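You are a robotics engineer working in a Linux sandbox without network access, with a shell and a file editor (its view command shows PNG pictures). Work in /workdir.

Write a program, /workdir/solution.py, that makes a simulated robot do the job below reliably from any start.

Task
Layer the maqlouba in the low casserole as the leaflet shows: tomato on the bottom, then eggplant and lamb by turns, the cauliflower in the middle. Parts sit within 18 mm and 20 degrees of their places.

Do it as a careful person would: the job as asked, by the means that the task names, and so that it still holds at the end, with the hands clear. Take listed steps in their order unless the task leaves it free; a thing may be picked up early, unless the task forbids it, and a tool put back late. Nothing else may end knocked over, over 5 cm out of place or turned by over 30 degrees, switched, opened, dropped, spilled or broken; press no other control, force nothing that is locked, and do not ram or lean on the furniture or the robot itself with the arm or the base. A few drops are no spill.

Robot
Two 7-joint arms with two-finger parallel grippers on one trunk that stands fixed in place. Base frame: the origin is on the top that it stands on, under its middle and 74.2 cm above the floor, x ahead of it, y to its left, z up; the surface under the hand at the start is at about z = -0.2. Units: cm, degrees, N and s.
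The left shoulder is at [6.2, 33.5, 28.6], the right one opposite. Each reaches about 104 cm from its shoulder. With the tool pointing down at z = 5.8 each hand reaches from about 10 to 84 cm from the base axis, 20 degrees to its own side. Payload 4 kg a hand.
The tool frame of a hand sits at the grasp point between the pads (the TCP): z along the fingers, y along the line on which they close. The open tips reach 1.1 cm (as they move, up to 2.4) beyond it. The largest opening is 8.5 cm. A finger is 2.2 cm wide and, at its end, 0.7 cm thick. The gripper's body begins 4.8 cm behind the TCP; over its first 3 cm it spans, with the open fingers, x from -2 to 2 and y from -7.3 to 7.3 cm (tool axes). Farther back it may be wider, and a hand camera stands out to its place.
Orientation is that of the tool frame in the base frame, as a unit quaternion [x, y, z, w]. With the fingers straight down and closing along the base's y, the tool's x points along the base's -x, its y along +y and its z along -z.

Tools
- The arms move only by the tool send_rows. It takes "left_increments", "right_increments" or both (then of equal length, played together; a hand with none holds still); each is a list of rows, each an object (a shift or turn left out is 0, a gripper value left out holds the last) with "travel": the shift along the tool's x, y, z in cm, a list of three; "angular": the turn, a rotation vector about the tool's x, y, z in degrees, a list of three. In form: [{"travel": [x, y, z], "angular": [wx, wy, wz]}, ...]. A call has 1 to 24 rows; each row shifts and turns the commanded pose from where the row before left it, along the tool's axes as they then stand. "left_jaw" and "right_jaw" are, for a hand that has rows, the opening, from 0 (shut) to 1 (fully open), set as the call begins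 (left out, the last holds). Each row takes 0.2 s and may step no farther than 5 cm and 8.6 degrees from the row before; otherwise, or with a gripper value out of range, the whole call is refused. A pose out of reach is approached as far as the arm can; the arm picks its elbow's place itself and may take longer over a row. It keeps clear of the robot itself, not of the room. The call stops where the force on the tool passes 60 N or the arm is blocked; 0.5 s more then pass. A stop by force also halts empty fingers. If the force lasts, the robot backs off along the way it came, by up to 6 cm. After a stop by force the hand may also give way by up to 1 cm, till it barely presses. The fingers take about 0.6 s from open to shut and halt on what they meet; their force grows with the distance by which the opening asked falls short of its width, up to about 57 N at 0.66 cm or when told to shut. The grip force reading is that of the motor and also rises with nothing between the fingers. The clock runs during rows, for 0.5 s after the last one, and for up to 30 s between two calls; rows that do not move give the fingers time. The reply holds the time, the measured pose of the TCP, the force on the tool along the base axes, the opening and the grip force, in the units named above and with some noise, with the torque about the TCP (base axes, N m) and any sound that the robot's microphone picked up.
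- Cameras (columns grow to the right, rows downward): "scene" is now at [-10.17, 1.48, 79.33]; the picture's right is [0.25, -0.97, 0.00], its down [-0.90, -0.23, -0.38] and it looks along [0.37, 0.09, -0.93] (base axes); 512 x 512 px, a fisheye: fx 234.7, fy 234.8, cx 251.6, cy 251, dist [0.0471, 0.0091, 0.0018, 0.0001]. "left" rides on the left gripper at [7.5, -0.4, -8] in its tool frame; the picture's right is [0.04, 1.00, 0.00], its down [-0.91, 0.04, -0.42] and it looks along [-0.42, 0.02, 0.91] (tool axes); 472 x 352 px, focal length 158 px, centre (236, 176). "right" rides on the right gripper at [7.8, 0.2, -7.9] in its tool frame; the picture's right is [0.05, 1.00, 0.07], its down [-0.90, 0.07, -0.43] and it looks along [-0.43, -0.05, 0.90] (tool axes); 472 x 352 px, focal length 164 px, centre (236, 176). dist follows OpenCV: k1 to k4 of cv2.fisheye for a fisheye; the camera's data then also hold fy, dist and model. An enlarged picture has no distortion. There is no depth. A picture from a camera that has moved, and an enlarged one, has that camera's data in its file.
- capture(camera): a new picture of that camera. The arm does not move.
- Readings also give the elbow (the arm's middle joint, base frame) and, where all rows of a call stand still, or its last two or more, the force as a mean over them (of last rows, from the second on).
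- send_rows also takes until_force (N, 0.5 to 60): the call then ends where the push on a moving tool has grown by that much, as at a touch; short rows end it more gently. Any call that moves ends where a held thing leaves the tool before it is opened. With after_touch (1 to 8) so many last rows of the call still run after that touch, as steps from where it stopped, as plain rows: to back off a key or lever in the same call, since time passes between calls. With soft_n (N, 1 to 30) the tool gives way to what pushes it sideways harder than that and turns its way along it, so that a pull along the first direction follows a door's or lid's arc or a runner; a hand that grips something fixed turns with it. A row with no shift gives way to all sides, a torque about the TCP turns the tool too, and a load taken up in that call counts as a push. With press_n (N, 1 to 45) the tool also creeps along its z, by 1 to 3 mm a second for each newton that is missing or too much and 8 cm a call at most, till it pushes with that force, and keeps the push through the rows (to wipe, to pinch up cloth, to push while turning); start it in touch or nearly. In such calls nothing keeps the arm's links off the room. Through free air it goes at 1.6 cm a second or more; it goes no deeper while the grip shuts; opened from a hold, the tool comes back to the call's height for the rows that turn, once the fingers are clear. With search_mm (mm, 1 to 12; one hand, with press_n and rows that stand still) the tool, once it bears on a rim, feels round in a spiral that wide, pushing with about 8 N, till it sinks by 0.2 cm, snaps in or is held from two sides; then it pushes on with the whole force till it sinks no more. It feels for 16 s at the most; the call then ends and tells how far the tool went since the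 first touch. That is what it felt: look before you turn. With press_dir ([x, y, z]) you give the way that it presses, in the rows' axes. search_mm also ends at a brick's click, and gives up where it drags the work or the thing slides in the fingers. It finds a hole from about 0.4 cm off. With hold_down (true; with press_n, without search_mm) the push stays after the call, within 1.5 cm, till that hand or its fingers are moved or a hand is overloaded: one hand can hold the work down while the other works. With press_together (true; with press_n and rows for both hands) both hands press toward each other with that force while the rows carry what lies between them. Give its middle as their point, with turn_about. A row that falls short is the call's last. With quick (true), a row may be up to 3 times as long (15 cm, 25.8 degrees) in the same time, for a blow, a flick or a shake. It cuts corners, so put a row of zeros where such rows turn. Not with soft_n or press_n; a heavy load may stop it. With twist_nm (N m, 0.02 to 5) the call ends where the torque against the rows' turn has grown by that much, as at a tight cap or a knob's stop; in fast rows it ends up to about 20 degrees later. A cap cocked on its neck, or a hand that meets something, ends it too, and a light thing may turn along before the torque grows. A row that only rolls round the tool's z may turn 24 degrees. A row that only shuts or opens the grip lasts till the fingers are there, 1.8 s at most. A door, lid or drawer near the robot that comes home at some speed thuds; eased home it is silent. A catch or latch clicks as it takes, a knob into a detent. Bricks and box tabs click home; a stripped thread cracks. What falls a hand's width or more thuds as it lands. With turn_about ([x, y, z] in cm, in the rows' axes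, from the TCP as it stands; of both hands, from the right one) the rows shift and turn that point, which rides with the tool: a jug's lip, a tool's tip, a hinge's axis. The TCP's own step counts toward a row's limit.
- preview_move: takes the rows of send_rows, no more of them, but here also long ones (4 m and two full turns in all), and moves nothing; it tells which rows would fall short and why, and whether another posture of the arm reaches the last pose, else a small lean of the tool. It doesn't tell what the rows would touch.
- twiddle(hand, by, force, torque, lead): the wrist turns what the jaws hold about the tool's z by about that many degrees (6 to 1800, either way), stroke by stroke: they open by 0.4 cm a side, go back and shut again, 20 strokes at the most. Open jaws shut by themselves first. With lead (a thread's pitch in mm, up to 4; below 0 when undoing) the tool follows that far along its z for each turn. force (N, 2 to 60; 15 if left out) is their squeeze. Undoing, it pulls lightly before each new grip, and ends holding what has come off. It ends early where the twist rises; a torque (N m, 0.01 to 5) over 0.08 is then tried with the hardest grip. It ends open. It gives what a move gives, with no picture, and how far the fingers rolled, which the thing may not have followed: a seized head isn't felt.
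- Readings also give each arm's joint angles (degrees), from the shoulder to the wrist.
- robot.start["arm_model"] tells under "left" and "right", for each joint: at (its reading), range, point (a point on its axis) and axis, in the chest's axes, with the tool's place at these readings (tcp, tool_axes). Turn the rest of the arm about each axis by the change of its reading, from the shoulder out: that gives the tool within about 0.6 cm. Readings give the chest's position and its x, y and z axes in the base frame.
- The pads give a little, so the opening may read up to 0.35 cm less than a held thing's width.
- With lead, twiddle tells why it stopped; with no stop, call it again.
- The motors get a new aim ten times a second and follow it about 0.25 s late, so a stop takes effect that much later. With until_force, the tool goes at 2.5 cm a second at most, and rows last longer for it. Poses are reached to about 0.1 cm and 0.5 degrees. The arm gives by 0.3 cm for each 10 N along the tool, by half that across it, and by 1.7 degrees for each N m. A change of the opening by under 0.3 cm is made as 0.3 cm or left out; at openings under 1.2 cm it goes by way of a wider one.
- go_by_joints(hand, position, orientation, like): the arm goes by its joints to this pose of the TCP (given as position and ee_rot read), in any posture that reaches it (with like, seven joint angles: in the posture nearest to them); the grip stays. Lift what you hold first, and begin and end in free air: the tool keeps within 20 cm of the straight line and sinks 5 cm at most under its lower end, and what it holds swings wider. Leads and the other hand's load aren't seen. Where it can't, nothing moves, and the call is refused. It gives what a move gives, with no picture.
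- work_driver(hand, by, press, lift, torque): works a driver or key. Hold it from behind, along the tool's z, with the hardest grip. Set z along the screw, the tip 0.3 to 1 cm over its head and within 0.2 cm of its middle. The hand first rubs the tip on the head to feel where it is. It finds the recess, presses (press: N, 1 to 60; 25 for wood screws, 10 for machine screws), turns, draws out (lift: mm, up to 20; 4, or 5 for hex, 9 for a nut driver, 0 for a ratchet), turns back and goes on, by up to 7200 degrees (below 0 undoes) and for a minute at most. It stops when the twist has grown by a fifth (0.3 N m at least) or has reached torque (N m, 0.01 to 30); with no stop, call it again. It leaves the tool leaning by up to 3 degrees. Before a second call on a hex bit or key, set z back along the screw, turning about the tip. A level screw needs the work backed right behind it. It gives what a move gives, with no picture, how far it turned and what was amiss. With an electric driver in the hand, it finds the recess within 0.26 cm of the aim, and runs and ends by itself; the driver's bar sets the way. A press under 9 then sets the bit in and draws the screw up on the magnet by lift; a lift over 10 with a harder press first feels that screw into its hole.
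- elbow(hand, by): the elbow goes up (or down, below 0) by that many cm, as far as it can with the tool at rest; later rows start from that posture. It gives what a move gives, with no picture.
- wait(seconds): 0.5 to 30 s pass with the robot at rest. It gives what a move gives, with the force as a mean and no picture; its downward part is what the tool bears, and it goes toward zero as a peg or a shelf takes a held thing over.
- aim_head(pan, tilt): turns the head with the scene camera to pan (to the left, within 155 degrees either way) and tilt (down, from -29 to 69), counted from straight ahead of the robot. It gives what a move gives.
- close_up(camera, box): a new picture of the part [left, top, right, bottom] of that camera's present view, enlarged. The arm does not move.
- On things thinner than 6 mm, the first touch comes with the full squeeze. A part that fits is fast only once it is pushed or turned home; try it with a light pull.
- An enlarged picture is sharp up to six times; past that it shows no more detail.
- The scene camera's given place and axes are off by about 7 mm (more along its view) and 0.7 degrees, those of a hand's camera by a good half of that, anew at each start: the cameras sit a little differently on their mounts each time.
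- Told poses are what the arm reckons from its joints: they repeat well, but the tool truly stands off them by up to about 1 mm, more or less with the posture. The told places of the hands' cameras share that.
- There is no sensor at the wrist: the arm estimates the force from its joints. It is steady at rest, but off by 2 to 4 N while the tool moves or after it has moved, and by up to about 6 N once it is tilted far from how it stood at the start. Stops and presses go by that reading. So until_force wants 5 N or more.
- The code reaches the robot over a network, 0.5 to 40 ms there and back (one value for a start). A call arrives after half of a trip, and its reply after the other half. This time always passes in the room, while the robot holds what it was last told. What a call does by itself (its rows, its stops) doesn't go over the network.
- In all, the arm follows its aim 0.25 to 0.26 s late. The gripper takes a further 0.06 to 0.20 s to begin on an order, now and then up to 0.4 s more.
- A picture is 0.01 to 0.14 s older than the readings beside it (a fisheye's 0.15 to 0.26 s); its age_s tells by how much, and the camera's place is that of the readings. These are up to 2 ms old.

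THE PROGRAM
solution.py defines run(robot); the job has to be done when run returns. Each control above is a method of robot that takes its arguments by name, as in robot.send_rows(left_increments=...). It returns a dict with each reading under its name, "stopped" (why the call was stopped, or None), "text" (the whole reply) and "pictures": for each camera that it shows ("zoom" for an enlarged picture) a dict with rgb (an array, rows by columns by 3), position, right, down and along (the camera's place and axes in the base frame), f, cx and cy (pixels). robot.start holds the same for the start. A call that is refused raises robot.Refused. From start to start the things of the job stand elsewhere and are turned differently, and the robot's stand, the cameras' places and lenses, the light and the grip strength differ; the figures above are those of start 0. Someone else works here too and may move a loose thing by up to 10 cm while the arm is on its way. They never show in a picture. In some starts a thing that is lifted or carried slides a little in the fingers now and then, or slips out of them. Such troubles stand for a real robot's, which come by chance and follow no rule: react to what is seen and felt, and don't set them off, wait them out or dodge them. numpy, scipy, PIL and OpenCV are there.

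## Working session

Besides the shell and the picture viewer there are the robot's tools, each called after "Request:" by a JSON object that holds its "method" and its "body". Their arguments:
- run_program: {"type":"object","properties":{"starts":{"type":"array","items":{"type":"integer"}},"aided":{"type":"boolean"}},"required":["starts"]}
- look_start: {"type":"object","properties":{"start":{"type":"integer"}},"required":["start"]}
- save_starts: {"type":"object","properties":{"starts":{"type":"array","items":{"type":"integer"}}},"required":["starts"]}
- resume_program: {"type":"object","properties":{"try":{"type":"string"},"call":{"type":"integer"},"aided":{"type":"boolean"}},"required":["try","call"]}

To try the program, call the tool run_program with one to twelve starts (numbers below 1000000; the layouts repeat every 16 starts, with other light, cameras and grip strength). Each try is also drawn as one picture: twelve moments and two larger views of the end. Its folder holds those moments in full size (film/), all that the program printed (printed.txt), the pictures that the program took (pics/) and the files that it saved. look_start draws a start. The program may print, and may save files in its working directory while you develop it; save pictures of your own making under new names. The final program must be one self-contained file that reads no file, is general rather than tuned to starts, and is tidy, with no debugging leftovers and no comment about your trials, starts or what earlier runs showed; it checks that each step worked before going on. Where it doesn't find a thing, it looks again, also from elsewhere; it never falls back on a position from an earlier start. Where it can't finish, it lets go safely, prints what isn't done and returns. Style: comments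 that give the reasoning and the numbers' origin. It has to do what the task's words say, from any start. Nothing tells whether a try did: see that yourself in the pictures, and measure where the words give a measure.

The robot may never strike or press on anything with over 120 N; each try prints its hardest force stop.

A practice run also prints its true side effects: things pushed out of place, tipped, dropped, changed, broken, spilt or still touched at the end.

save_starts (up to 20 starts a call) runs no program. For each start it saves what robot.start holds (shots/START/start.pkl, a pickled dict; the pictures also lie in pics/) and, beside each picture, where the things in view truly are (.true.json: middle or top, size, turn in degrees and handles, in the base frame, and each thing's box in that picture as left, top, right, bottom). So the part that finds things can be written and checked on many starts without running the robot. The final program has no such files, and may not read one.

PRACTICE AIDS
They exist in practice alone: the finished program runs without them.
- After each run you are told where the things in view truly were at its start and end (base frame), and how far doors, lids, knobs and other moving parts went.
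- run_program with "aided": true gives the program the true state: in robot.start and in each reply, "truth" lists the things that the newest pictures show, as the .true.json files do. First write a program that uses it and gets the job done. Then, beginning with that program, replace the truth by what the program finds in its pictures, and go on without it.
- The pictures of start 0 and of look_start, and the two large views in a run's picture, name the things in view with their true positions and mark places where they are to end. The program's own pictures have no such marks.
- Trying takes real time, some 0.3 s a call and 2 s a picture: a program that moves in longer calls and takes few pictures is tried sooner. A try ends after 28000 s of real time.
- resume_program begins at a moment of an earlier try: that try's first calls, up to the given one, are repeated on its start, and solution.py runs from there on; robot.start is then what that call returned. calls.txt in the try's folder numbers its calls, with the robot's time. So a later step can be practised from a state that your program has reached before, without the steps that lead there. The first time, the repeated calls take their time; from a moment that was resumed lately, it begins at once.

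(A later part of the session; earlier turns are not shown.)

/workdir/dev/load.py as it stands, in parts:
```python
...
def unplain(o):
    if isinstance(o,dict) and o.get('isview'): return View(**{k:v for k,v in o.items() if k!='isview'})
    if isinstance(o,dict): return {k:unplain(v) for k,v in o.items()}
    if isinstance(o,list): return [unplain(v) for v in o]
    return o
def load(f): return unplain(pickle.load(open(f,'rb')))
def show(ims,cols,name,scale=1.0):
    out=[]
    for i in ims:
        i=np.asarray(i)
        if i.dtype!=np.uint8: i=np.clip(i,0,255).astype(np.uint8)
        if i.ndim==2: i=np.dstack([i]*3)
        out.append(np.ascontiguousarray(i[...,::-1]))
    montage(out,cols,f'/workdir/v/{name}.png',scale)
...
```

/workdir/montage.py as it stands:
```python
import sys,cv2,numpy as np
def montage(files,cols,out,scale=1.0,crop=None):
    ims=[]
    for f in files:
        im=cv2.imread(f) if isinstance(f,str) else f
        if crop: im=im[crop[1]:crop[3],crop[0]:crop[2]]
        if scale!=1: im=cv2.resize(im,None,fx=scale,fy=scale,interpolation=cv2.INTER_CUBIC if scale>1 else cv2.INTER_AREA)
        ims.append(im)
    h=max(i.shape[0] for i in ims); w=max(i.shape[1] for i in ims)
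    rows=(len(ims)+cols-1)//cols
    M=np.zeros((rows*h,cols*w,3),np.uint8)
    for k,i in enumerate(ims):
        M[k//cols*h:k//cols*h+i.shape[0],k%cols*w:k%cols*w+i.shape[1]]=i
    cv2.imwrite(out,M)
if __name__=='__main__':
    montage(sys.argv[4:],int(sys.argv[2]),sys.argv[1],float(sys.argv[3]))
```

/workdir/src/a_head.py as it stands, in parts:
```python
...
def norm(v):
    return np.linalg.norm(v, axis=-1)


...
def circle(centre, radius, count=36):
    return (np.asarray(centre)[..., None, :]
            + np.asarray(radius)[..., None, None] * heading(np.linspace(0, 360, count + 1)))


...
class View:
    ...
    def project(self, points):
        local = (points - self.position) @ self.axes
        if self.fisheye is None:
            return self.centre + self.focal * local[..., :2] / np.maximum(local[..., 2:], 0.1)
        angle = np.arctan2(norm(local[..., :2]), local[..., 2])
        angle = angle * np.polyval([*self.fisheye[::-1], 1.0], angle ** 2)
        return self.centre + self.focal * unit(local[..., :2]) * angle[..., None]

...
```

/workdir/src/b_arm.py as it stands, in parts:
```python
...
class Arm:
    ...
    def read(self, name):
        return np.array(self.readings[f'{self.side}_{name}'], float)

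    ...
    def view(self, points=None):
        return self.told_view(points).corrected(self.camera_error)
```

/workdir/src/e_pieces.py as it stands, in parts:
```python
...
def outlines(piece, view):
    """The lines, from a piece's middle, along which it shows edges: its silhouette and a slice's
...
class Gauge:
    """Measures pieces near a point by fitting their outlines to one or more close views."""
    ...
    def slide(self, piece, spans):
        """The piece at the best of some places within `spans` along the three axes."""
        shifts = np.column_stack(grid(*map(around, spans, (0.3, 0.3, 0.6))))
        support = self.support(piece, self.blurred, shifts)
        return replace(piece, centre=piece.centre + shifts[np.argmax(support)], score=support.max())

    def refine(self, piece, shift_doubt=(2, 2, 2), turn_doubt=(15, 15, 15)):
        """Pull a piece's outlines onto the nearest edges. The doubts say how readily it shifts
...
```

```bash
cd /workdir && cat src/e_pieces.py; ls runs/015_start3; ls runs/015_start3/pics | head -30
```

```text
# The tones of each kind, as a mean and a spread over many lights and cameras. Glare turns a
# tomato pink, so it has a second entry.
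LOOKS = {'tomato': (((4.55, 0.85, 0.30), (0.28, 0.16, 0.38)),
                    ((5.15, 0.35, -0.12), (0.22, 0.10, 0.10))),
         'eggplant': (((4.75, 0.18, 0.58), (0.22, 0.10, 0.14)),),
         'lamb': (((4.50, 0.24, 0.12), (0.24, 0.11, 0.10)),),
         'cauliflower': (((5.20, -0.02, 0.09), (0.20, 0.08, 0.09)),)}
UNLIKE = 4.5        # a tone this many spreads from a kind's mean isn't of that kind
SURE_SPOT = 0.31    # food is 0.33 to 0.75 enclosed by edges; board corners reach 0.28
# The least support for a fitted outline: some 60 % of what each kind usually has.
FITS = {'tomato': 0.42, 'eggplant': 0.42, 'lamb': 0.30, 'cauliflower': 0.27}


def unlikeness(kind, tone):
    return min(norm((tone - mean) / spread) for mean, spread in LOOKS[kind])


def tone_at(point, views):
    """The tone round a point, from the view that glare has bleached least."""
    patch = circle(point, np.linspace(0.5, 1.7, 5))
    found = [np.median(tones(view.sample(view.rgb, patch)), axis=(0, 1)) for view in views]
    return max(found, key=lambda tone: tone[1] + tone[2])


def spot(view, centre, span, scale):
    """Pieces, with rough places, that seem to lie on the level of `centre` within `span` of it.

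    The picture is redrawn as seen from above. A piece is what has an edge on every side, 1.8 to
    3.4 cm from its middle; the square root makes a missing side count heavily.
    """
    cell = 0.15
    x, y = np.meshgrid(around(span, cell / 2), around(span, cell / 2))
    points = centre + np.stack([x, y, 0 * x], axis=-1)
    rgb, points = cv2.pyrDown(view.sample(view.rgb, points)), points[::2, ::2]
    edges = edge_field(rgb, 1.0) * view.shows(points)
    sides = []
    for dx, dy, _ in heading(np.arange(0.0, 360, 15)):
        facing = 2 * (edges * complex(dx, -dy) ** 2).real - np.abs(edges)
        facing = cv2.GaussianBlur(np.maximum(facing, 0), (0, 0), 0.8)
        out = [np.roll(facing, (-round(cells * dy), -round(cells * dx)), (0, 1))
               for cells in np.arange(1.8, 3.4, cell) / cell]
        sides.append([np.max(out[first:first + 5], axis=0) for first in (0, 2, 4, 6)])
    enclosed = np.max(np.mean(np.sqrt(np.array(sides) + 0.01), axis=0) ** 2, axis=0)
    enclosed = cv2.GaussianBlur(enclosed, (0, 0), 1.0)
    peaks = (enclosed == ndimage.maximum_filter(enclosed, int(5 / cell))) & (enclosed > 0.2)
    pieces = []
    for point, score in zip(points[peaks], enclosed[peaks]):
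        tone = tone_at(point, [view])
        kind = min(LOOKS, key=lambda each: unlikeness(each, tone))
        # A very clear outline counts even where glare has taken its colour.
        if view.shows(circle(point, 2.5)).all() and (unlikeness(kind, tone) < UNLIKE
                                                     or score > 0.45):
            pieces.append(Piece(kind, scale, point, score=float(score), tone=tone))
    return pieces


def distinct(pieces):
    """Of pieces that would overlap, the best seen one."""
    kept = []
    for piece in sorted(pieces, key=lambda each: (not each.measured, -each.score)):
        if all(level_distance(piece.centre, other.centre) > 3.2 for other in kept):
            kept.append(piece)
    return kept


@lru_cache
def surface(kind):
    """Points whose hull is a piece at scale 1."""
    if kind in SLICE_PROFILES:
        return np.vstack([circle(height * UP, radius, 48)
                          for height, radius in SLICE_PROFILES[kind]]) * SIZES[kind]
    step = 30 if kind == 'lamb' else 10
    direction, rise = grid(np.arange(0.0, 360, step), np.radians(np.arange(-75, 90, step)))
    ball = heading(direction) * np.cos(rise)[:, None] + UP * np.sin(rise)[:, None]
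    if kind == 'lamb':
        return np.vstack([centre + LAMB_BALL_RADIUS * ball for centre in LAMB_BALLS])
    # The floret is a slightly squat ball, cut flat below.
    return np.maximum(ball * [0.48, 0.48, 0.56] - 0.06 * UP, -0.5) * SIZES[kind]


def outlines(piece, view):
    """The lines, from a piece's middle, along which it shows edges: its silhouette and a slice's
    nearer rim."""
    points = piece.scale * surface(piece.kind) @ piece.axes.T
    pixels = view.project(piece.centre + points).astype(np.float32)
    hull = cv2.convexHull(pixels, returnPoints=False).ravel()
    hull = np.append(hull, hull[0])
    along = np.cumsum([0, *norm(np.diff(pixels[hull], axis=0))])
    lines = [np.column_stack([np.interp(np.linspace(0, along[-1], 37), along, column)
                              for column in points[hull].T])]
    if piece.kind in SLICE_PROFILES:
        height, radius = SLICE_PROFILES[piece.kind][-1]
        side = np.sign(piece.axes[:, 2] @ (view.position - piece.centre))
        lines.append(circle(side * height * UP, radius) * piece.size @ piece.axes.T)
    return np.array(lines)


class Gauge:
    """Measures pieces near a point by fitting their outlines to one or more close views."""

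    def __init__(self, views, point):
        self.views = views
        self.blurred = [Edges(view, point, 0.15) for view in views]
        self.sharp = [Edges(view, point, 0.05) for view in views]

    @staticmethod
    def support(piece, all_edges, shifts):
        centres = (piece.centre + shifts)[..., None, None, :]
        return np.mean([edges.support(centres + outlines(piece, edges.view)).mean(axis=-1)
                        for edges in all_edges], axis=0)

    def slide(self, piece, spans):
        """The piece at the best of some places within `spans` along the three axes."""
        shifts = np.column_stack(grid(*map(around, spans, (0.3, 0.3, 0.6))))
        support = self.support(piece, self.blurred, shifts)
        return replace(piece, centre=piece.centre + shifts[np.argmax(support)], score=support.max())

    def refine(self, piece, shift_doubt=(2, 2, 2), turn_doubt=(15, 15, 15)):
        """Pull a piece's outlines onto the nearest edges. The doubts say how readily it shifts
        along and turns about each axis. The floret is too lumpy for sharp edges, and too round
        to show a turn."""
        lumpy = piece.kind == 'cauliflower'
        all_edges = self.blurred if lumpy else self.sharp
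        doubt = np.array([*shift_doubt, *((0.1, 0.1, 0.1) if lumpy else turn_doubt)])
        moved = np.zeros(6)

        def misfit(change):
            axes = turn(change[3:])
            parts = [(moved + change) / doubt]
            for edges, line, found, normals, strength in marks:
                pixels = edges.project(piece.centre + change[:3] + line @ axes.T)[0]
                gaps = dot(pixels - found, normals) / edges.pixels_per_cm
                parts.append(softened(2 * gaps / reach) * strength)
            return np.concatenate(parts)

        for reach in (0.5, 0.35, 0.25, 0.15):
            marks = [(edges, line, *edges.snap(piece.centre + line, reach))
                     for edges in all_edges for line in outlines(piece, edges.view)]
            step = least_squares(misfit, np.zeros(6), x_scale=doubt, max_nfev=4).x
            moved += step
            piece = replace(piece, centre=piece.centre + step[:3], axes=turn(step[3:]) @ piece.axes)
        return replace(piece, score=self.support(piece, all_edges, 0.0), measured=True,
                       tone=tone_at(piece.centre, self.views))

    def fit(self, guess):
        """The best pose near a guess, from every way in which its kind can lie. The rarer ways
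        have to be better by a margin, since they would otherwise win by chance."""
        if guess.kind == 'lamb':
            ways = [(tip, np.arange(0.0, 360, 20), 0.05 * any(tip)) for tip in LAMB_RESTS]
        else:
            ways = [((0, 0, 0), [0.0], 0.0)]
            ways += [((20, 0, 0), np.arange(0.0, 360, 45), 0.03)] * (guess.kind in SLICE_PROFILES)
        fits = []
        for tip, turns, margin in ways:
            starts = [self.slide(replace(guess, axes=axes), (1.2, 1.2, 1.8))
                      for axes in turn_about(UP, turns) @ turn(tip)]
            for start in sorted(starts, key=lambda piece: -piece.score)[:3]:
                resting = self.refine(start, turn_doubt=(0.3, 0.3, 15))
                leaning = self.refine(resting)
                # Nothing here is thin enough to lean a piece by under 9 degrees.
                fits += [(resting, margin)] + [(leaning, margin + 0.04)] * int(leaning.tilt > 9)
        return max(fits, key=lambda fit: fit[0].score - fit[1])[0]

    def identify(self, guess):
        """The piece that lies near a guess, or None. Its tone proposes, its outline decides."""
        tone = tone_at(guess.centre, self.views)
        for kind in sorted(LOOKS, key=lambda each: unlikeness(each, tone)):
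            if unlikeness(kind, tone) < UNLIKE + 1:
                piece = self.fit(replace(guess, kind=kind))
                if convincing(piece):
                    return piece
        return None

    def in_hand(self, held):
        """The pose of a held piece in one view, all in the tool frame, or None if it is gone. It
        can only slide along the pads and turn between them."""
        def settle(start):
            return self.refine(self.slide(start, (1.5, 0, 1.2)), (1, 0.1, 0.15), (0.3, 5, 0.3))

        best = settle(held)
        for tilt in (-30, -15, 15, 30):
            fit = settle(replace(held, axes=turn([0, tilt, 0]) @ held.axes))
            best = fit if fit.score > best.score + 0.05 else best
        return best if best.score > 0.6 * FITS[held.kind] else None

    def ledge(self, piece, height):
        """The way from a piece to a straight edge beside it at the given height, or None."""
        direction, distance = grid(np.arange(0.0, 360, 4), np.arange(1.0, 5.6, 0.15))
        ways = distance[:, None] * heading(direction)
        lines = ((at_height(piece.centre, height) + ways)[:, None]
                 + around(5, 0.5)[:, None] * heading(direction + 90)[:, None])
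        support = np.mean([edges.support(lines) for edges in self.blurred], axis=0)
        return ways[np.argmax(support)] if support.max() > 0.35 else None


def convincing(piece):
    return piece.score > FITS[piece.kind] and unlikeness(piece.kind, piece.tone) < UNLIKE


def recognise(expected, views, middle):
    """Find the pieces that should be in the casserole; return those found and those missing."""
    gauge = Gauge(views, middle)
    found, lost, missing = [], [], []
    for piece in expected:
        covered = any(other.measured and lies_on(other, piece) for other in expected)
        seen = gauge.refine(piece, (1, 1, 0.02), (0.1, 0.1, 5)) if piece.measured else piece
        if piece.measured and seen.score > (0.5 if covered else 0.8) * FITS[piece.kind]:
            found.append(seen)
        else:
            lost.append(piece)
    spots = []
    for piece in sorted(lost, key=lambda each: each.measured):
        def fits(starts):
            return [fit for fit in (gauge.fit(replace(piece, centre=start)) for start in starts)
                    if convincing(fit)
                    and all(norm(fit.centre - other.centre) > 1.0 for other in found)]

        good = fits([piece.centre])
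        if not good:
            spots = spots or [each for view in views for each in spot(view, middle, 12, 1.0)]
            good = fits([each.centre for each in distinct(spots)
                         if unlikeness(piece.kind, each.tone) < UNLIKE])
        if good:
            found.append(max(good, key=lambda fit: fit.score))
        elif piece.measured and any(lies_on(other, piece) for other in found):
            found.append(piece)
        else:
            missing.append(piece)
    return found, missing


calls.txt
film
film.png
log.txt
pics
printed.txt
rec.pkl
solution.py
000_left.json
000_left.png
000_right.json
000_right.png
000_scene.json
000_scene.png
012_scene.json
012_scene.png
013_zoom.json
013_zoom.png
014_zoom.json
014_zoom.png
015_zoom.json
015_zoom.png
016_zoom.json
016_zoom.png
017_zoom.json
017_zoom.png
018_zoom.json
018_zoom.png
019_zoom.json
019_zoom.png
020_zoom.json
020_zoom.png
021_zoom.json
021_zoom.png
022_zoom.json
022_zoom.png
028_zoom.json
028_zoom.png
```

```bash
cd /workdir && cat dev/load.py; sed -n 60,100p runs/015_start3/calls.txt | cut -c1-200
```

```text
import pickle,sys,os,numpy as np
np.set_printoptions(suppress=True,linewidth=200,precision=2)
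G={'__name__':'sol'}
import types
sol=types.ModuleType('sol'); sys.modules['sol']=sol
src=''.join(open('/workdir/src/'+f).read() for f in sorted(os.listdir('/workdir/src')) if f.endswith('.py'))
open('/tmp/sol_all.py','w').write(src)
exec(compile(src,'/tmp/sol_all.py','exec'),sol.__dict__)
globals().update({k:v for k,v in sol.__dict__.items() if not k.startswith('__')})
sys.path.insert(0,'/workdir')
from montage import montage
def unplain(o):
    if isinstance(o,dict) and o.get('isview'): return View(**{k:v for k,v in o.items() if k!='isview'})
    if isinstance(o,dict): return {k:unplain(v) for k,v in o.items()}
    if isinstance(o,list): return [unplain(v) for v in o]
    return o
def load(f): return unplain(pickle.load(open(f,'rb')))
def show(ims,cols,name,scale=1.0):
    out=[]
    for i in ims:
        i=np.asarray(i)
        if i.dtype!=np.uint8: i=np.clip(i,0,255).astype(np.uint8)
        if i.ndim==2: i=np.dstack([i]*3)
        out.append(np.ascontiguousarray(i[...,::-1]))
    montage(out,cols,f'/workdir/v/{name}.png',scale)
import glob
def surveys():
    return [(f.split('/')[-2].split('start')[1],load(f)) for f in sorted(glob.glob('/workdir/runs/*/survey.pkl')) if '010_' not in f]
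60 120.8 s close_up
61 122.1 s send_rows
62 124.3 s send_rows
63 124.3 s close_up
64 126.9 s send_rows
65 127.0 s close_up
66 131.6 s send_rows
67 132.8 s send_rows
68 132.8 s close_up
69 137.4 s send_rows
70 138.6 s send_rows
71 139.9 s send_rows
72 141.4 s send_rows
73 141.4 s close_up
74 145.3 s send_rows
75 146.9 s elbow
76 147.0 s close_up
77 147.2 s capture
78 147.9 s send_rows
79 149.3 s send_rows
80 153.0 s send_rows
81 154.1 s send_rows
82 156.1 s send_rows
83 158.7 s send_rows
84 158.7 s close_up
85 161.3 s send_rows
86 161.3 s close_up
87 165.0 s send_rows
88 165.0 s capture
89 168.2 s send_rows
90 168.2 s close_up
91 172.6 s send_rows
92 172.7 s close_up
93 175.3 s send_rows
94 175.3 s close_up
95 180.1 s send_rows
96 181.2 s send_rows
97 181.3 s close_up
98 185.9 s send_rows
99 187.0 s send_rows
100 187.7 s send_rows
```

View /workdir/runs/015_start3/film.png

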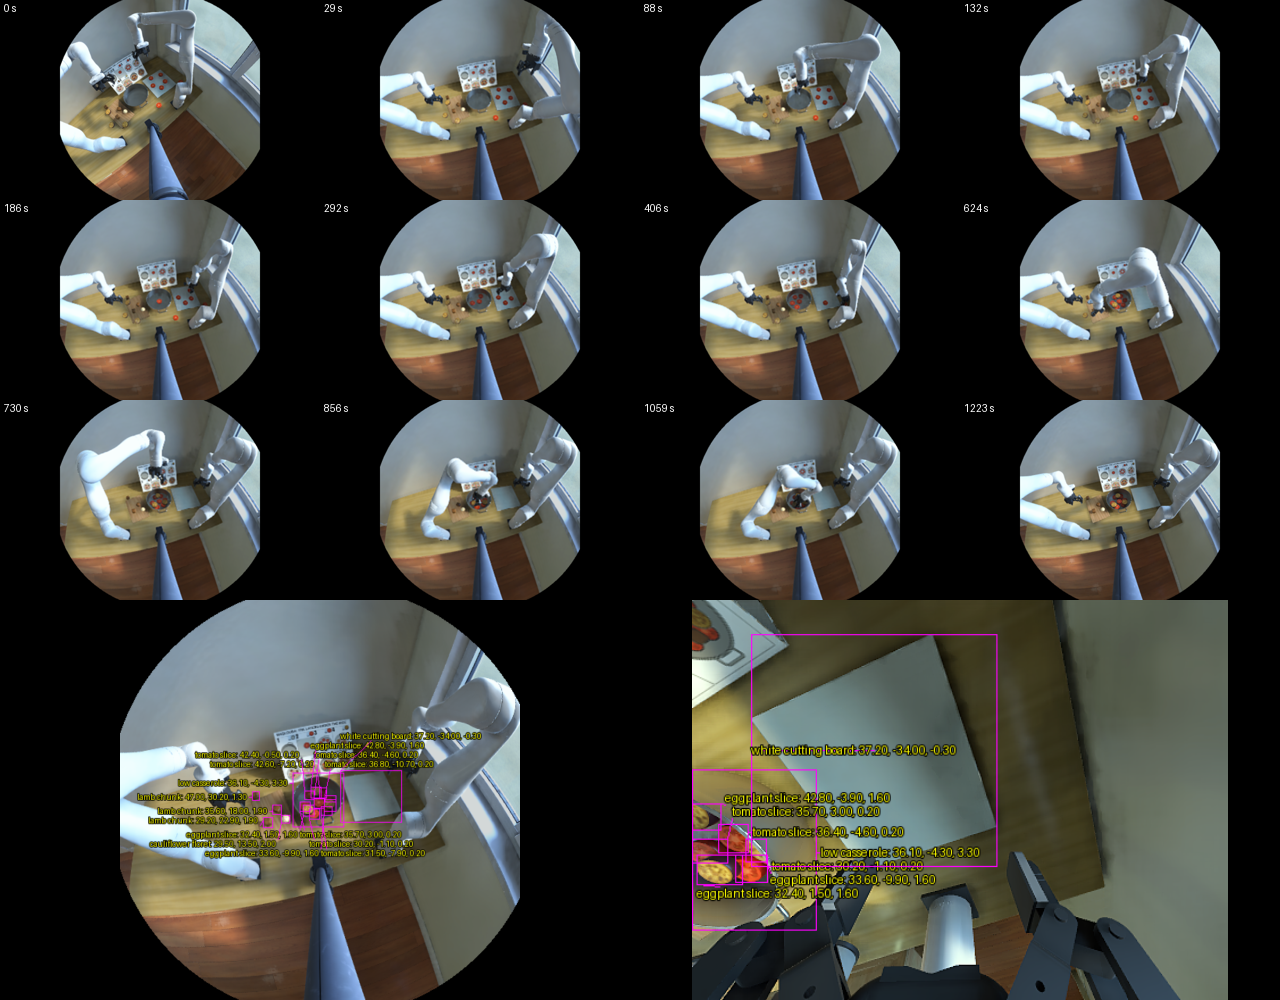

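```bash
cd /workdir && python - <<'E'
import re
s=open('dev/load.py').read()
s=s.replace("    if isinstance(o,dict): return {k","    if isinstance(o,dict) and o.get('cls'):\n        c=globals()[o['cls']]; return c(**{k:unplain(v) for k,v in o.items() if k in c.__dataclass_fields__})\n    if isinstance(o,tuple): return tuple(unplain(v) for v in o)\n    if isinstance(o,dict): return {k")
s+='''
def overlay(view,pieces,colours=((0,255,0),(0,128,255),(255,0,255)),size=None):
    im=np.ascontiguousarray(view.rgb.copy())
    for p,c in zip(pieces,list(colours)+[colours[-1]]*30):
        if p is None: continue
        for l in outlines(p,view):
            for q in view.project(p.centre+l): cv2.circle(im,(int(q[0]*8),int(q[1]*8)),12,c,-1,cv2.LINE_AA,3)
    if size:
        k=size/max(im.shape[:2]); im=cv2.resize(im,None,fx=k,fy=k,interpolation=cv2.INTER_AREA)
    return im
def rec(n): return load(glob.glob(f'/workdir/runs/{n:03d}_*/rec.pkl')[0])
'''
open('dev/load.py','w').write(s)
E
cd dev && python - <<'E'
from load import *
R=rec(15)
H=[r for r in R if r[0]=='hand']
print(len(H))
ims=[overlay(h[1][0][0],h[1][1:3],size=380) for h in H]
show([ims[i] for i in (0,1,2,3,5,6,8,13,20,26,27,30)],4,'hand')
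E
```

```text
43
```

View /workdir/v/hand.png

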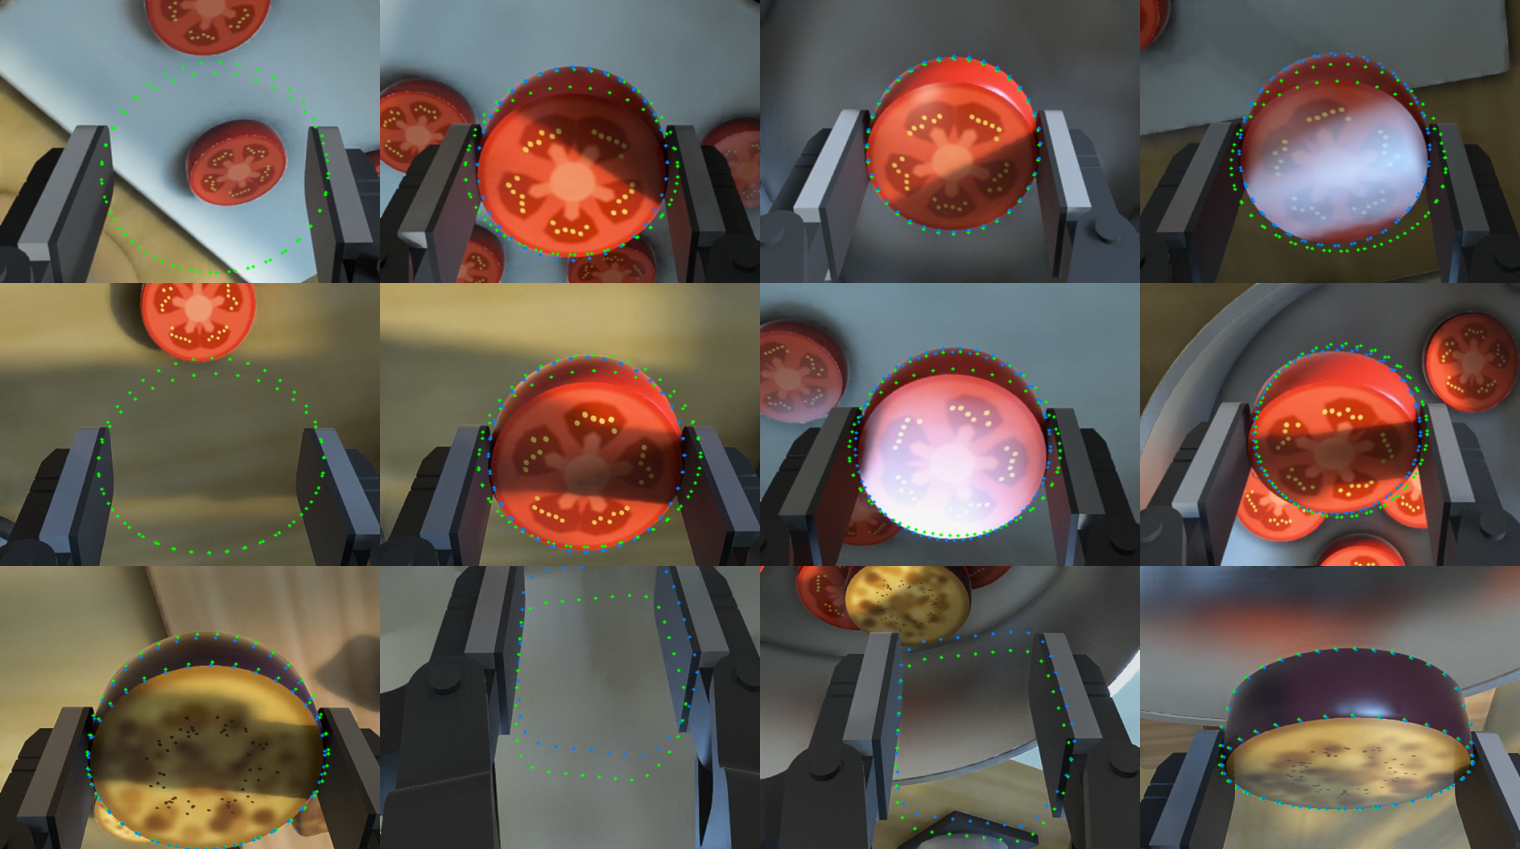

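```bash
cd /workdir && cat > solution.py <<'E'
import numpy as np
def run(robot):
    s='right'
    def p(t,r): print(t,r['time'],r[s+'_position'],r[s+'_gripper_width'],r[s+'_finger_force'],r[s+'_wrist_force'],r['stopped'])
    p('start',robot.start)
    r=robot.send_rows(right_increments=[{'travel':[0,0,0]}],right_jaw=4.82/8.5); p('shut',r); print(r['text'][:900])
    robot.capture(camera=s)
    for i in range(2): p('wait',robot.wait(seconds=0.5))
    for w in (7.2,4.82,7.2,5.6,5.3,5.0,4.7,4.4):
        p(w,robot.send_rows(right_increments=[{'travel':[0,0,0]}],right_jaw=w/8.5))
E
```

```text
(no output)
```

Request:
{"method": "resume_program", "body": {"try": "015_start3", "call": 98}}

```text
start 3: the program ran to its end; ended at 198 s after 12 calls; force stops 0; side effects: tomato slice2 is still touched; picture: runs/016_start3/film.png
truly, at the start (base frame, cm): low casserole middle [36.1, -4.3, 3.3], turned -85.0 degrees; tomato slice middle [30.0, -31.3, 0.8], turned -176.0 degrees; tomato slice middle [15.6, -17.5, -0.3], turned -151.0 degrees; tomato slice middle [45.2, -41.1, 0.8], turned 158.0 degrees; tomato slice middle [37.7, -25.4, 0.8], turned -134.0 degrees; tomato slice middle [23.7, -53.9, -0.3], turned 178.0 degrees; tomato slice middle [47.6, -29.1, 0.8], turned 64.0 degrees; tomato slice middle [34.3, -39.4, 0.8], turned 31.0 degrees; eggplant slice middle [18.3, 19.8, 1.1], turned -176.0 degrees; lamb chunk middle [35.7, 18.0, 1.9], turned 61.0 degrees; eggplant slice middle [26.4, 33.0, -0.1], turned 82.0 degrees; lamb chunk middle [47.8, 30.7, 0.7], turned -166.0 degrees; eggplant slice middle [40.4, 30.1, 1.1], turned -129.0 degrees; lamb chunk middle [29.2, 22.9, 1.9], turned 10.0 degrees; cauliflower floret middle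 [29.5, 13.5, 2.0], turned 61.0 degrees; leaflet middle [64.1, -7.9, 12.4], turned -84.0 degrees
truly, at the end (base frame, cm): low casserole middle [36.1, -4.3, 3.3], turned -85.0 degrees; tomato slice middle [29.4, -31.6, 0.8], turned -177.0 degrees; tomato slice middle [15.6, -17.5, -0.3], turned -151.0 degrees; tomato slice middle [44.3, -41.9, 0.8], turned 157.0 degrees; tomato slice middle [37.3, -25.9, 0.8], turned -136.0 degrees; tomato slice middle [23.7, -53.9, -0.3], turned 178.0 degrees; tomato slice middle [36.4, -4.6, 0.2], turned 7.0 degrees; tomato slice middle [33.6, -39.9, 0.8], turned 29.0 degrees; eggplant slice middle [18.3, 19.8, 1.1], turned -176.0 degrees; lamb chunk middle [35.7, 18.0, 1.9], turned 61.0 degrees; eggplant slice middle [26.4, 33.0, -0.1], turned 82.0 degrees; lamb chunk middle [47.8, 30.7, 0.7], turned -166.0 degrees; eggplant slice middle [40.4, 30.1, 1.1], turned -129.0 degrees; lamb chunk middle [29.2, 22.9, 1.9], turned 10.0 degrees; cauliflower floret middle [29.5, 13.5, 2.0], turned 61.0 degrees; white cutting board middle [37.2, -34.0, -0.3], turned -88.0 degrees
start 185.9 [44.38, -41.89, 2.4] 7.28 0.1 [1.3, -0.8, 1.8] None
shut 187.0 [44.43, -41.91, 2.48] 4.93 4.0 [1.5, -0.9, 3.3] None
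time: 187.0
left_position: [30.05, 33.04, 19.96]
left_ee_rot: [1.0, 0.001, -0.002, 0.002]
left_wrist_force: [1.1, -2.4, -0.3]
left_mean force: [1.03, -2.42, -0.32]
left_wrist_torque: [0.25, 0.26, -0.16]
left_gripper_width: 8.47
left_finger_force: 0.1
left_joint angles: [4.0, -0.5, 4.6, 129.5, -0.2, 51.3, 0.6]
left_elbow: [5.68, 33.59, 70.69]
right_position: [44.43, -41.91, 2.48]
right_ee_rot: [0.767, 0.642, -0.002, 0.003]
right_wrist_force: [1.5, -0.9, 3.3]
right_mean force: [1.22, -0.86, 2.61]
right_wrist_torque: [-0.22, -0.1, 0.09]
right_gripper_width: 4.93
right_finger_force: 4.0
right_joint angles: [-21.5, 38.8, -12.1, 116.3, 17.9, 26.6, 75.8]
right_elbow: [30.21, -43.2, 61.51]
right joints allow a turn about the tool's z of: [330.0, -150.0]
chest position: [0.01, -0.01, 28.58]
chest axes: [[1.0, 0.0, 0.0], [0.0, 1.0, 0.0], [0.0, 0.0, 1.0]]
head pan, tilt: [-10.0, 60.1]
wait 188.1 [44.43, -41.91, 2.47] 4.93 3.9 [1.8, -0.9, 3.4] None
wait 189.1 [44.43, -41.91, 2.47] 4.93 4.4 [1.7, -0.9, 3.4] None
7.2 190.3 [44.39, -41.88, 2.39] 7.28 0.1 [1.3, -0.5, 0.4] None
4.82 192.1 [44.33, -41.88, 2.39] 5.13 13.1 [1.0, 0.9, -0.6] stopped in row 1 (right hand): the held thing left the tool; the commanded pose is now the measured one
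7.2 193.2 [44.33, -41.87, 2.39] 7.16 0.1 [0.8, 0.9, -0.6] None
5.6 194.2 [44.33, -41.87, 2.39] 5.57 0.0 [0.8, 0.9, -0.6] None
5.3 195.4 [44.33, -41.87, 2.41] 5.31 1.0 [0.6, 0.8, 0.1] None
5.0 196.4 [44.33, -41.84, 2.44] 5.08 2.4 [0.6, 0.9, 0.4] None
4.7 197.3 [44.33, -41.84, 2.47] 4.87 4.8 [0.3, 0.9, 2.2] None
4.4 198.2 [44.35, -41.86, 2.53] 4.64 8.2 [0.2, 0.9, 3.1] None
```

```bash
cd /workdir && cat > solution.py <<'E'
import numpy as np
def run(robot):
    s='right'; t=[robot.start['time']]
    def f(r):
        d=r['time']-t[0]; t[0]=r['time']
        return f"{r[s+'_gripper_width']}/{r[s+'_finger_force']}/{d:.1f}"+('!' if r['stopped'] else '')
    def jaw(w,n=1,ang=0.0): return f(robot.send_rows(right_increments=[{'travel':[0,0,0],'angular':[ang,0,0]}]*n,right_jaw=w/8.5))
    for name,pre,n,ang in (('direct',[7.2],1,0.0),('tiny',[7.2],1,1e-14),('two',[7.2,5.6],1,0.0),('rows',[7.2],4,0.0)):
        o=[]
        for i in range(10):
            for w in pre: jaw(w)
            o.append(jaw(4.82,n,ang))
        print(name,' '.join(o))
    jaw(7.2)
    f(robot.send_rows(right_increments=[{'travel':[0,0,-2]}]*2))
    o=[]
    for i in range(14):
        jaw(7.2); o.append(jaw(4.82))
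    print('air',' '.join(o))
E
```

```text
(no output)
```

Request:
{"method": "resume_program", "body": {"try": "015_start3", "call": 98}}

```text
start 3: the program ran to its end; ended at 320 s after 120 calls; force stops 0; side effects: none; picture: runs/017_start3/film.png
truly, at the start (base frame, cm): low casserole middle [36.1, -4.3, 3.3], turned -85.0 degrees; tomato slice middle [30.0, -31.3, 0.8], turned -176.0 degrees; tomato slice middle [15.6, -17.5, -0.3], turned -151.0 degrees; tomato slice middle [45.2, -41.1, 0.8], turned 158.0 degrees; tomato slice middle [37.7, -25.4, 0.8], turned -134.0 degrees; tomato slice middle [23.7, -53.9, -0.3], turned 178.0 degrees; tomato slice middle [47.6, -29.1, 0.8], turned 64.0 degrees; tomato slice middle [34.3, -39.4, 0.8], turned 31.0 degrees; eggplant slice middle [18.3, 19.8, 1.1], turned -176.0 degrees; lamb chunk middle [35.7, 18.0, 1.9], turned 61.0 degrees; eggplant slice middle [26.4, 33.0, -0.1], turned 82.0 degrees; lamb chunk middle [47.8, 30.7, 0.7], turned -166.0 degrees; eggplant slice middle [40.4, 30.1, 1.1], turned -129.0 degrees; lamb chunk middle [29.2, 22.9, 1.9], turned 10.0 degrees; cauliflower floret middle [29.5, 13.5, 2.0], turned 61.0 degrees; leaflet middle [64.1, -7.9, 12.4], turned -84.0 degrees
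truly, at the end (base frame, cm): low casserole middle [36.1, -4.3, 3.3], turned -85.0 degrees; tomato slice middle [29.4, -31.6, 0.8], turned -177.0 degrees; tomato slice middle [15.6, -17.5, -0.3], turned -151.0 degrees; tomato slice middle [44.4, -41.9, 0.8], turned 158.0 degrees; tomato slice middle [37.3, -25.9, 0.8], turned -136.0 degrees; tomato slice middle [23.7, -53.9, -0.3], turned 178.0 degrees; tomato slice middle [36.4, -4.6, 0.2], turned 7.0 degrees; tomato slice middle [33.6, -39.9, 0.8], turned 29.0 degrees; eggplant slice middle [18.3, 19.8, 1.1], turned -176.0 degrees; lamb chunk middle [35.7, 18.0, 1.9], turned 61.0 degrees; eggplant slice middle [26.4, 33.0, -0.1], turned 82.0 degrees; lamb chunk middle [47.8, 30.7, 0.7], turned -166.0 degrees; eggplant slice middle [40.4, 30.1, 1.1], turned -129.0 degrees; lamb chunk middle [29.2, 22.9, 1.9], turned 10.0 degrees; cauliflower floret middle [29.5, 13.5, 2.0], turned 61.0 degrees; white cutting board middle [37.2, -34.0, -0.3], turned -88.0 degrees
direct 4.93/4.2/1.1 4.96/3.0/1.1 4.93/3.9/0.9 4.35/28.8/1.2 4.87/2.2/1.8! 4.93/2.7/1.1 4.76/4.0/1.3 4.87/2.1/1.0 4.96/5.1/1.8! 4.93/2.0/1.1
tiny 4.76/6.1/0.9 4.87/1.9/1.0 4.87/3.0/1.8! 4.93/2.0/1.1 4.76/4.3/0.9 4.87/2.2/1.0 4.76/7.1/1.0 4.87/2.2/1.1 4.73/4.1/1.1 4.87/1.9/0.9
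two 4.93/1.8/0.9 4.84/2.8/0.9 4.87/2.4/1.0 4.73/3.7/1.2 4.87/2.6/0.9 4.73/5.1/0.9 4.73/3.2/0.9 4.87/2.2/1.0 4.73/4.4/1.0 4.76/4.1/1.1
rows 4.87/2.6/1.6 4.76/4.2/1.6 4.87/2.6/1.5 4.73/4.1/1.7 4.87/3.2/1.5 4.93/2.4/1.8 4.84/3.4/1.6 4.93/2.9/1.7 4.76/3.6/1.9 4.87/2.6/1.7
air 4.87/0.1/1.0 4.87/0.0/1.2 4.87/0.0/0.9 4.87/0.1/1.1 4.87/0.1/1.2 4.87/0.0/1.0 4.87/0.0/1.0 4.87/0.1/1.1 4.87/0.1/1.1 4.87/0.2/0.9 4.87/0.1/1.0 4.87/0.1/1.2 4.87/0.1/0.9 4.87/0.0/1.1
```

```bash
cd /workdir && cat src/d_see.py | sed -n 1,110p
```

```text
# --------------------------------------------------------------------------------------------
# Seeing: things are found by laying their outlines on the edges in pictures
# --------------------------------------------------------------------------------------------
RIM_SEEN = 0.25     # the rim's support is about 0.6 in full view; other things reach 0.15


def tones(rgb):
    """Log brightness and the log ratios red/green and green/blue. Shade and exposure shift only
    the first; the added 12 keeps the grain of dark parts small."""
    red, green, blue = np.moveaxis(np.log(rgb.astype(np.float32) + 12), -1, 0)
    return np.stack([(red + green + blue) / 3, red - green, green - blue], axis=-1)


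def edge_field(rgb, blur, faint=0.12):
    """Edges as complex numbers whose angle is twice that of the edge's normal. Their size is 1/2
    for a step in tone of `faint` and at most 1, so a whole faint outline beats part of a strong
    one, and grain averages out. Colour counts double, since shadows hardly change it."""
    image = cv2.GaussianBlur(tones(rgb) * np.float32([1, 2, 2]), (0, 0), blur)
    down, right = np.gradient(image, axis=(0, 1))
    steps = ((right + 1j * down) * 2.5 * np.hypot(blur, 1)) ** 2
    peak = ndimage.maximum_filter(np.abs(steps).sum(axis=-1), 2 * int(blur + 1) + 1)
    return (steps.sum(axis=-1) / (peak + faint ** 2)).astype(np.complex64)


class Edges:
    """The edges in a view, smoothed by `blur` (in cm at the distance of `point`)."""

    def __init__(self, view, point, blur):
        self.view = view
        self.pixels_per_cm = view.focal / norm(point - view.position)
        self.field = edge_field(view.rgb, max(blur * self.pixels_per_cm, 0.7))
        self.field[[0, -1]] = self.field[:, [0, -1]] = 0

    def project(self, line):
        """The middles and normals of the stretches of a line, in the picture."""
        pixels = self.view.project(line)
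        return ((pixels[..., 1:, :] + pixels[..., :-1, :]) / 2,
                unit(np.diff(pixels, axis=-2))[..., ::-1] * [1, -1])

    def strength(self, pixels, normals, order=0):
        found = ndimage.map_coordinates(self.field, [pixels[..., 1], pixels[..., 0]], order=order)
        return (found * (normals[..., 0] - 1j * normals[..., 1]) ** 2).real

    def support(self, lines):
        """From about 0 to 1: how well each of many lines lies on edges."""
        return self.strength(*self.project(lines)).mean(axis=-1)

    def snap(self, line, reach):
        """For each stretch of a line: the best edge within `reach`, its normal and strength."""
        pixels, normals = self.project(line)
        shares = np.linspace(-1, 1, 41)
        across = pixels[:, None] + shares[:, None] * normals[:, None] * reach * self.pixels_per_cm
        strength = self.strength(across, normals[:, None], order=1)
        # Nearer edges are preferred; the mean over the peak places the edge between pixels.
        best = np.argmax(strength * (1 - 0.4 * shares ** 2), axis=1)
        peak = np.maximum(strength[np.arange(len(best)), best], 0)
        close = np.abs(shares - shares[best, None]) * reach * self.pixels_per_cm < 2
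        weights = close * (np.maximum(strength - 0.6 * peak[:, None], 0) + 1e-9)
        found = np.einsum('ij,ijk->ik', weights, across) / weights.sum(axis=1)[:, None]
        return found, normals, peak


def softened(misfit):
    """Squared, this grows only with the logarithm beyond 1, so that stray edges count little."""
    return np.sign(misfit) * np.sqrt(np.log1p(misfit ** 2))


def find_rim(view, pot, span, scale_span):
    """The casserole within `span` of a guess, at the guess's height, and how well it matches.
    First the rim is sought as one blurred ring, then by its outer and inner edge."""
    for blur, step, widths in ((0.3, 0.5, (0.5,)), (0.05, 0.1, (0, 1))):
        edges = Edges(view, pot.rim, blur)
        x, y, growth = grid(around(span, step), around(span, step),
                            around(scale_span, step / RIM_RADIUS))
        rims, scales = pot.rim + np.column_stack([x, y, 0 * x]), pot.scale + growth
        support = np.mean([edges.support(circle(rims, scales * (RIM_RADIUS - share * RIM_WIDTH)))
                           for share in widths], axis=0)
        pot = replace(pot, rim=rims[np.argmax(support)], scale=scales[np.argmax(support)])
        span, scale_span = 0.8, min(scale_span, 0.05)
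    return pot, support.max()


def stands_still(view, pot):
    """Whether the part of the rim that a view from close by shows is where it was."""
    edges = Edges(view, pot.rim, 0.05)
    x, y = grid(around(1.5, 0.15), around(1.5, 0.15))
    rims = pot.rim + np.column_stack([x, y, 0 * x])
    support = np.mean([edges.support(circle(rims, pot.scale * radius, 90))
                       for radius in (RIM_RADIUS, RIM_RADIUS - RIM_WIDTH)], axis=0)
    return support.max() > RIM_SEEN / 2 and norm(rims[np.argmax(support)] - pot.rim) < 0.5


def find_far_handle(views, pot, roughly):
    """The bearing of the handle that lies within 90 degrees of `roughly`."""
    # Each handle is a U of 0.8 cm wire, 1 cm under the rim; these are its outer and inner edge.
    shapes = [polyline(np.array([(12.8, half, -1), (far - 1, half, -1), (far, half - 1, -1),
                                 (far, 0, -1), (far, 1 - half, -1), (far - 1, -half, -1),
                                 (12.8, -half, -1)]), 4) * [side, side, 1]
              for far, half in ((HANDLE_REACH, HANDLE_HALF_WIDTH),
                                (HANDLE_REACH - 0.8, HANDLE_HALF_WIDTH - 0.8)) for side in (1, -1)]
    bearings = roughly + around(90, 0.25)
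    lines = pot.rim + pot.scale * np.einsum('bij,skj->bski', turn_about(UP, bearings), shapes)
    support = sum(Edges(view, pot.rim, 0.08).support(lines).mean(axis=1) for view in views)
    return bearings[np.argmax(ndimage.gaussian_filter1d(support, 2))]


def find_leaflet(view, pot):
    """The leaflet, which stands somewhere behind the casserole, and how well it matches."""
    corners = np.array([(-0.5, 0), (-0.5, 1), (0.5, 1), (0.5, 0), (-0.5, 0)])
    sheet = Leaflet(np.zeros(3), 0.0).on_sheet(
```

```bash
cd /workdir/dev && cat t_fit.py && python - <<'E'
from load import *
R=rec(15)
I=[r for r in R if r[0]=='inspect']; V=[r for r in R if r[0]=='review']
ims=[]
def crop(v,ps,c):
    im=overlay(replace(v,rgb=cv2.resize(v.rgb,None,fx=2,fy=2,interpolation=cv2.INTER_CUBIC),focal=2*v.focal,centre=2*v.centre+0.5),ps)
    q=(2*v.project(c)).astype(int); r=int(2*v.focal*4.0/norm(c-v.position))
    im=cv2.copyMakeBorder(im,r,r,r,r,0)[q[1]:q[1]+2*r,q[0]:q[0]+2*r]; return cv2.resize(im,(380,380))
for views,p in [(I[0][1][0],I[0][1][2]),(I[7][1][0],I[7][1][2]),(V[0][1][1][:2],V[0][1][3][0][-1]),(V[5][1][1][:2],V[5][1][3][0][-1])]:
    g=Gauge(views,p.centre)
    f=g.refine(g.slide(replace(p,axes=np.eye(3)),(1.2,1.2,1.2)),turn_doubt=(.3,.3,15))
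    print(p.tilt,p.score,f.score,g.refine(f).tilt,g.refine(f).score,[ (v.position-p.centre) for v in views], views[0].rgb.shape)
    for v in views: ims.append(crop(v,[f,p],p.centre))
show(ims,4,'tilt')
E
```

```text
import sys,time; sys.path.insert(0,'dev')
from load import *
cal=pickle.load(open('dev/cal.pkl','rb'))
rng=np.random.default_rng(0)
cases=[]
for n,D in surveys():
    for side,kind,c,aim,views in D.get('close',[]):
        if len(views)<2: continue
        t=min(D['truth'],key=lambda t:norm(np.array(t['centre'])-c))
        cases.append((n,kind,c,t,[v.corrected(cal[n,side]) for v in views],Pot(*cal[n]['pot']),aim))
def draw(p,v,w=190,table=0):
    im=v.rgb.copy()
    for l in outlines(p,v):
        for q in v.project(p.centre+l): cv2.circle(im,tuple(int(round(a)) for a in q),1,(0,255,0),-1)
    if p.ledge is not None:
        for q in v.project(at_height(p.centre,table+1.2)+p.ledge+around(5,.5)[:,None]*np.cross(UP,unit(p.ledge))): cv2.circle(im,tuple(int(round(a)) for a in q),2,(0,0,255),-1)
    return cv2.getRectSubPix(im,(w,w),tuple(v.project(p.centre)))
if __name__=='__main__':
    R={k:[] for k in SIZES}; ims=[]
    for n,kind,c,t,vs,pot,aim in cases:
        t0=time.time(); pt=at_height(aim,pot.table+2)
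        G=Gauge(vs,pt); al=[p for v in vs for p in spot(v,pt,11,pot.scale)]; cs=distinct(al)
        g=min(cs,key=lambda p:norm(p.centre-c)) if cs else None
        if g is None or level_distance(g.centre,c)>2.5: print('nospot',n,kind,c); continue
        g=replace(g,centre=np.mean([p.centre for p in al if norm(p.centre-g.centre)<3.2],0))
        p=G.identify(g)
        if p is None or p.kind!=kind: print('noid',n,kind,c,p,tone_at(g.centre,vs)); continue
        p.ledge=G.ledge(p,pot.table+1.2)
        dy=wrap(bearing(p.axes[:,0])-t['yaw'],180) if kind=='lamb' else 0
        e=[*(p.centre-c),p.tilt-t['tilt'],dy,p.score,g.score,unlikeness(kind,p.tone),level_distance(g.centre,c),time.time()-t0]; R[kind].append(e)
        if norm(p.centre-c)>.4 or abs(e[3])>6 or abs(dy)>6: print(n,kind,c,t['tilt'],np.array(e))
        if c[2]-t['size'][2]/2<pot.table+.4: ims.append(cv2.resize(draw(p,vs[0],300,pot.table),(150,150),interpolation=cv2.INTER_AREA))
    for k,e in R.items():
        e=np.array(e); print(k,len(e),'\n med',np.median(e,0),'\n min',e.min(0),'\n max',e.max(0))
    show(ims,10,'bad')
19.903885666696773 0.6293519511305092 0.5349272341906071 4.789315413800528 0.5945774657388071 [array([ 5.24, -2.12, 19.61]), array([-1.14,  9.18, 19.59])] (352, 472, 3)
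10.330230048699118 0.6120558662827336 0.5492069809526037 3.9406391200907596 0.5734770610102222 [array([ 9.2 ,  2.21, 20.66]), array([-3.68,  5.01, 20.56])] (352, 472, 3)
19.90941337554359 0.7303778082730445 0.6256792316466326 8.122193633140002 0.6943497409719513 [array([ 3.97, -4.11, 23.11]), array([ 9.19,  9.16, 23.06])] (352, 472, 3)
12.54154581519662 0.7369427531469639 0.5790617883561274 4.675027320741708 0.6616436908520977 [array([-1.96,  0.71, 23.59]), array([ -4.11, -12.2 ,  23.56])] (352, 472, 3)
```

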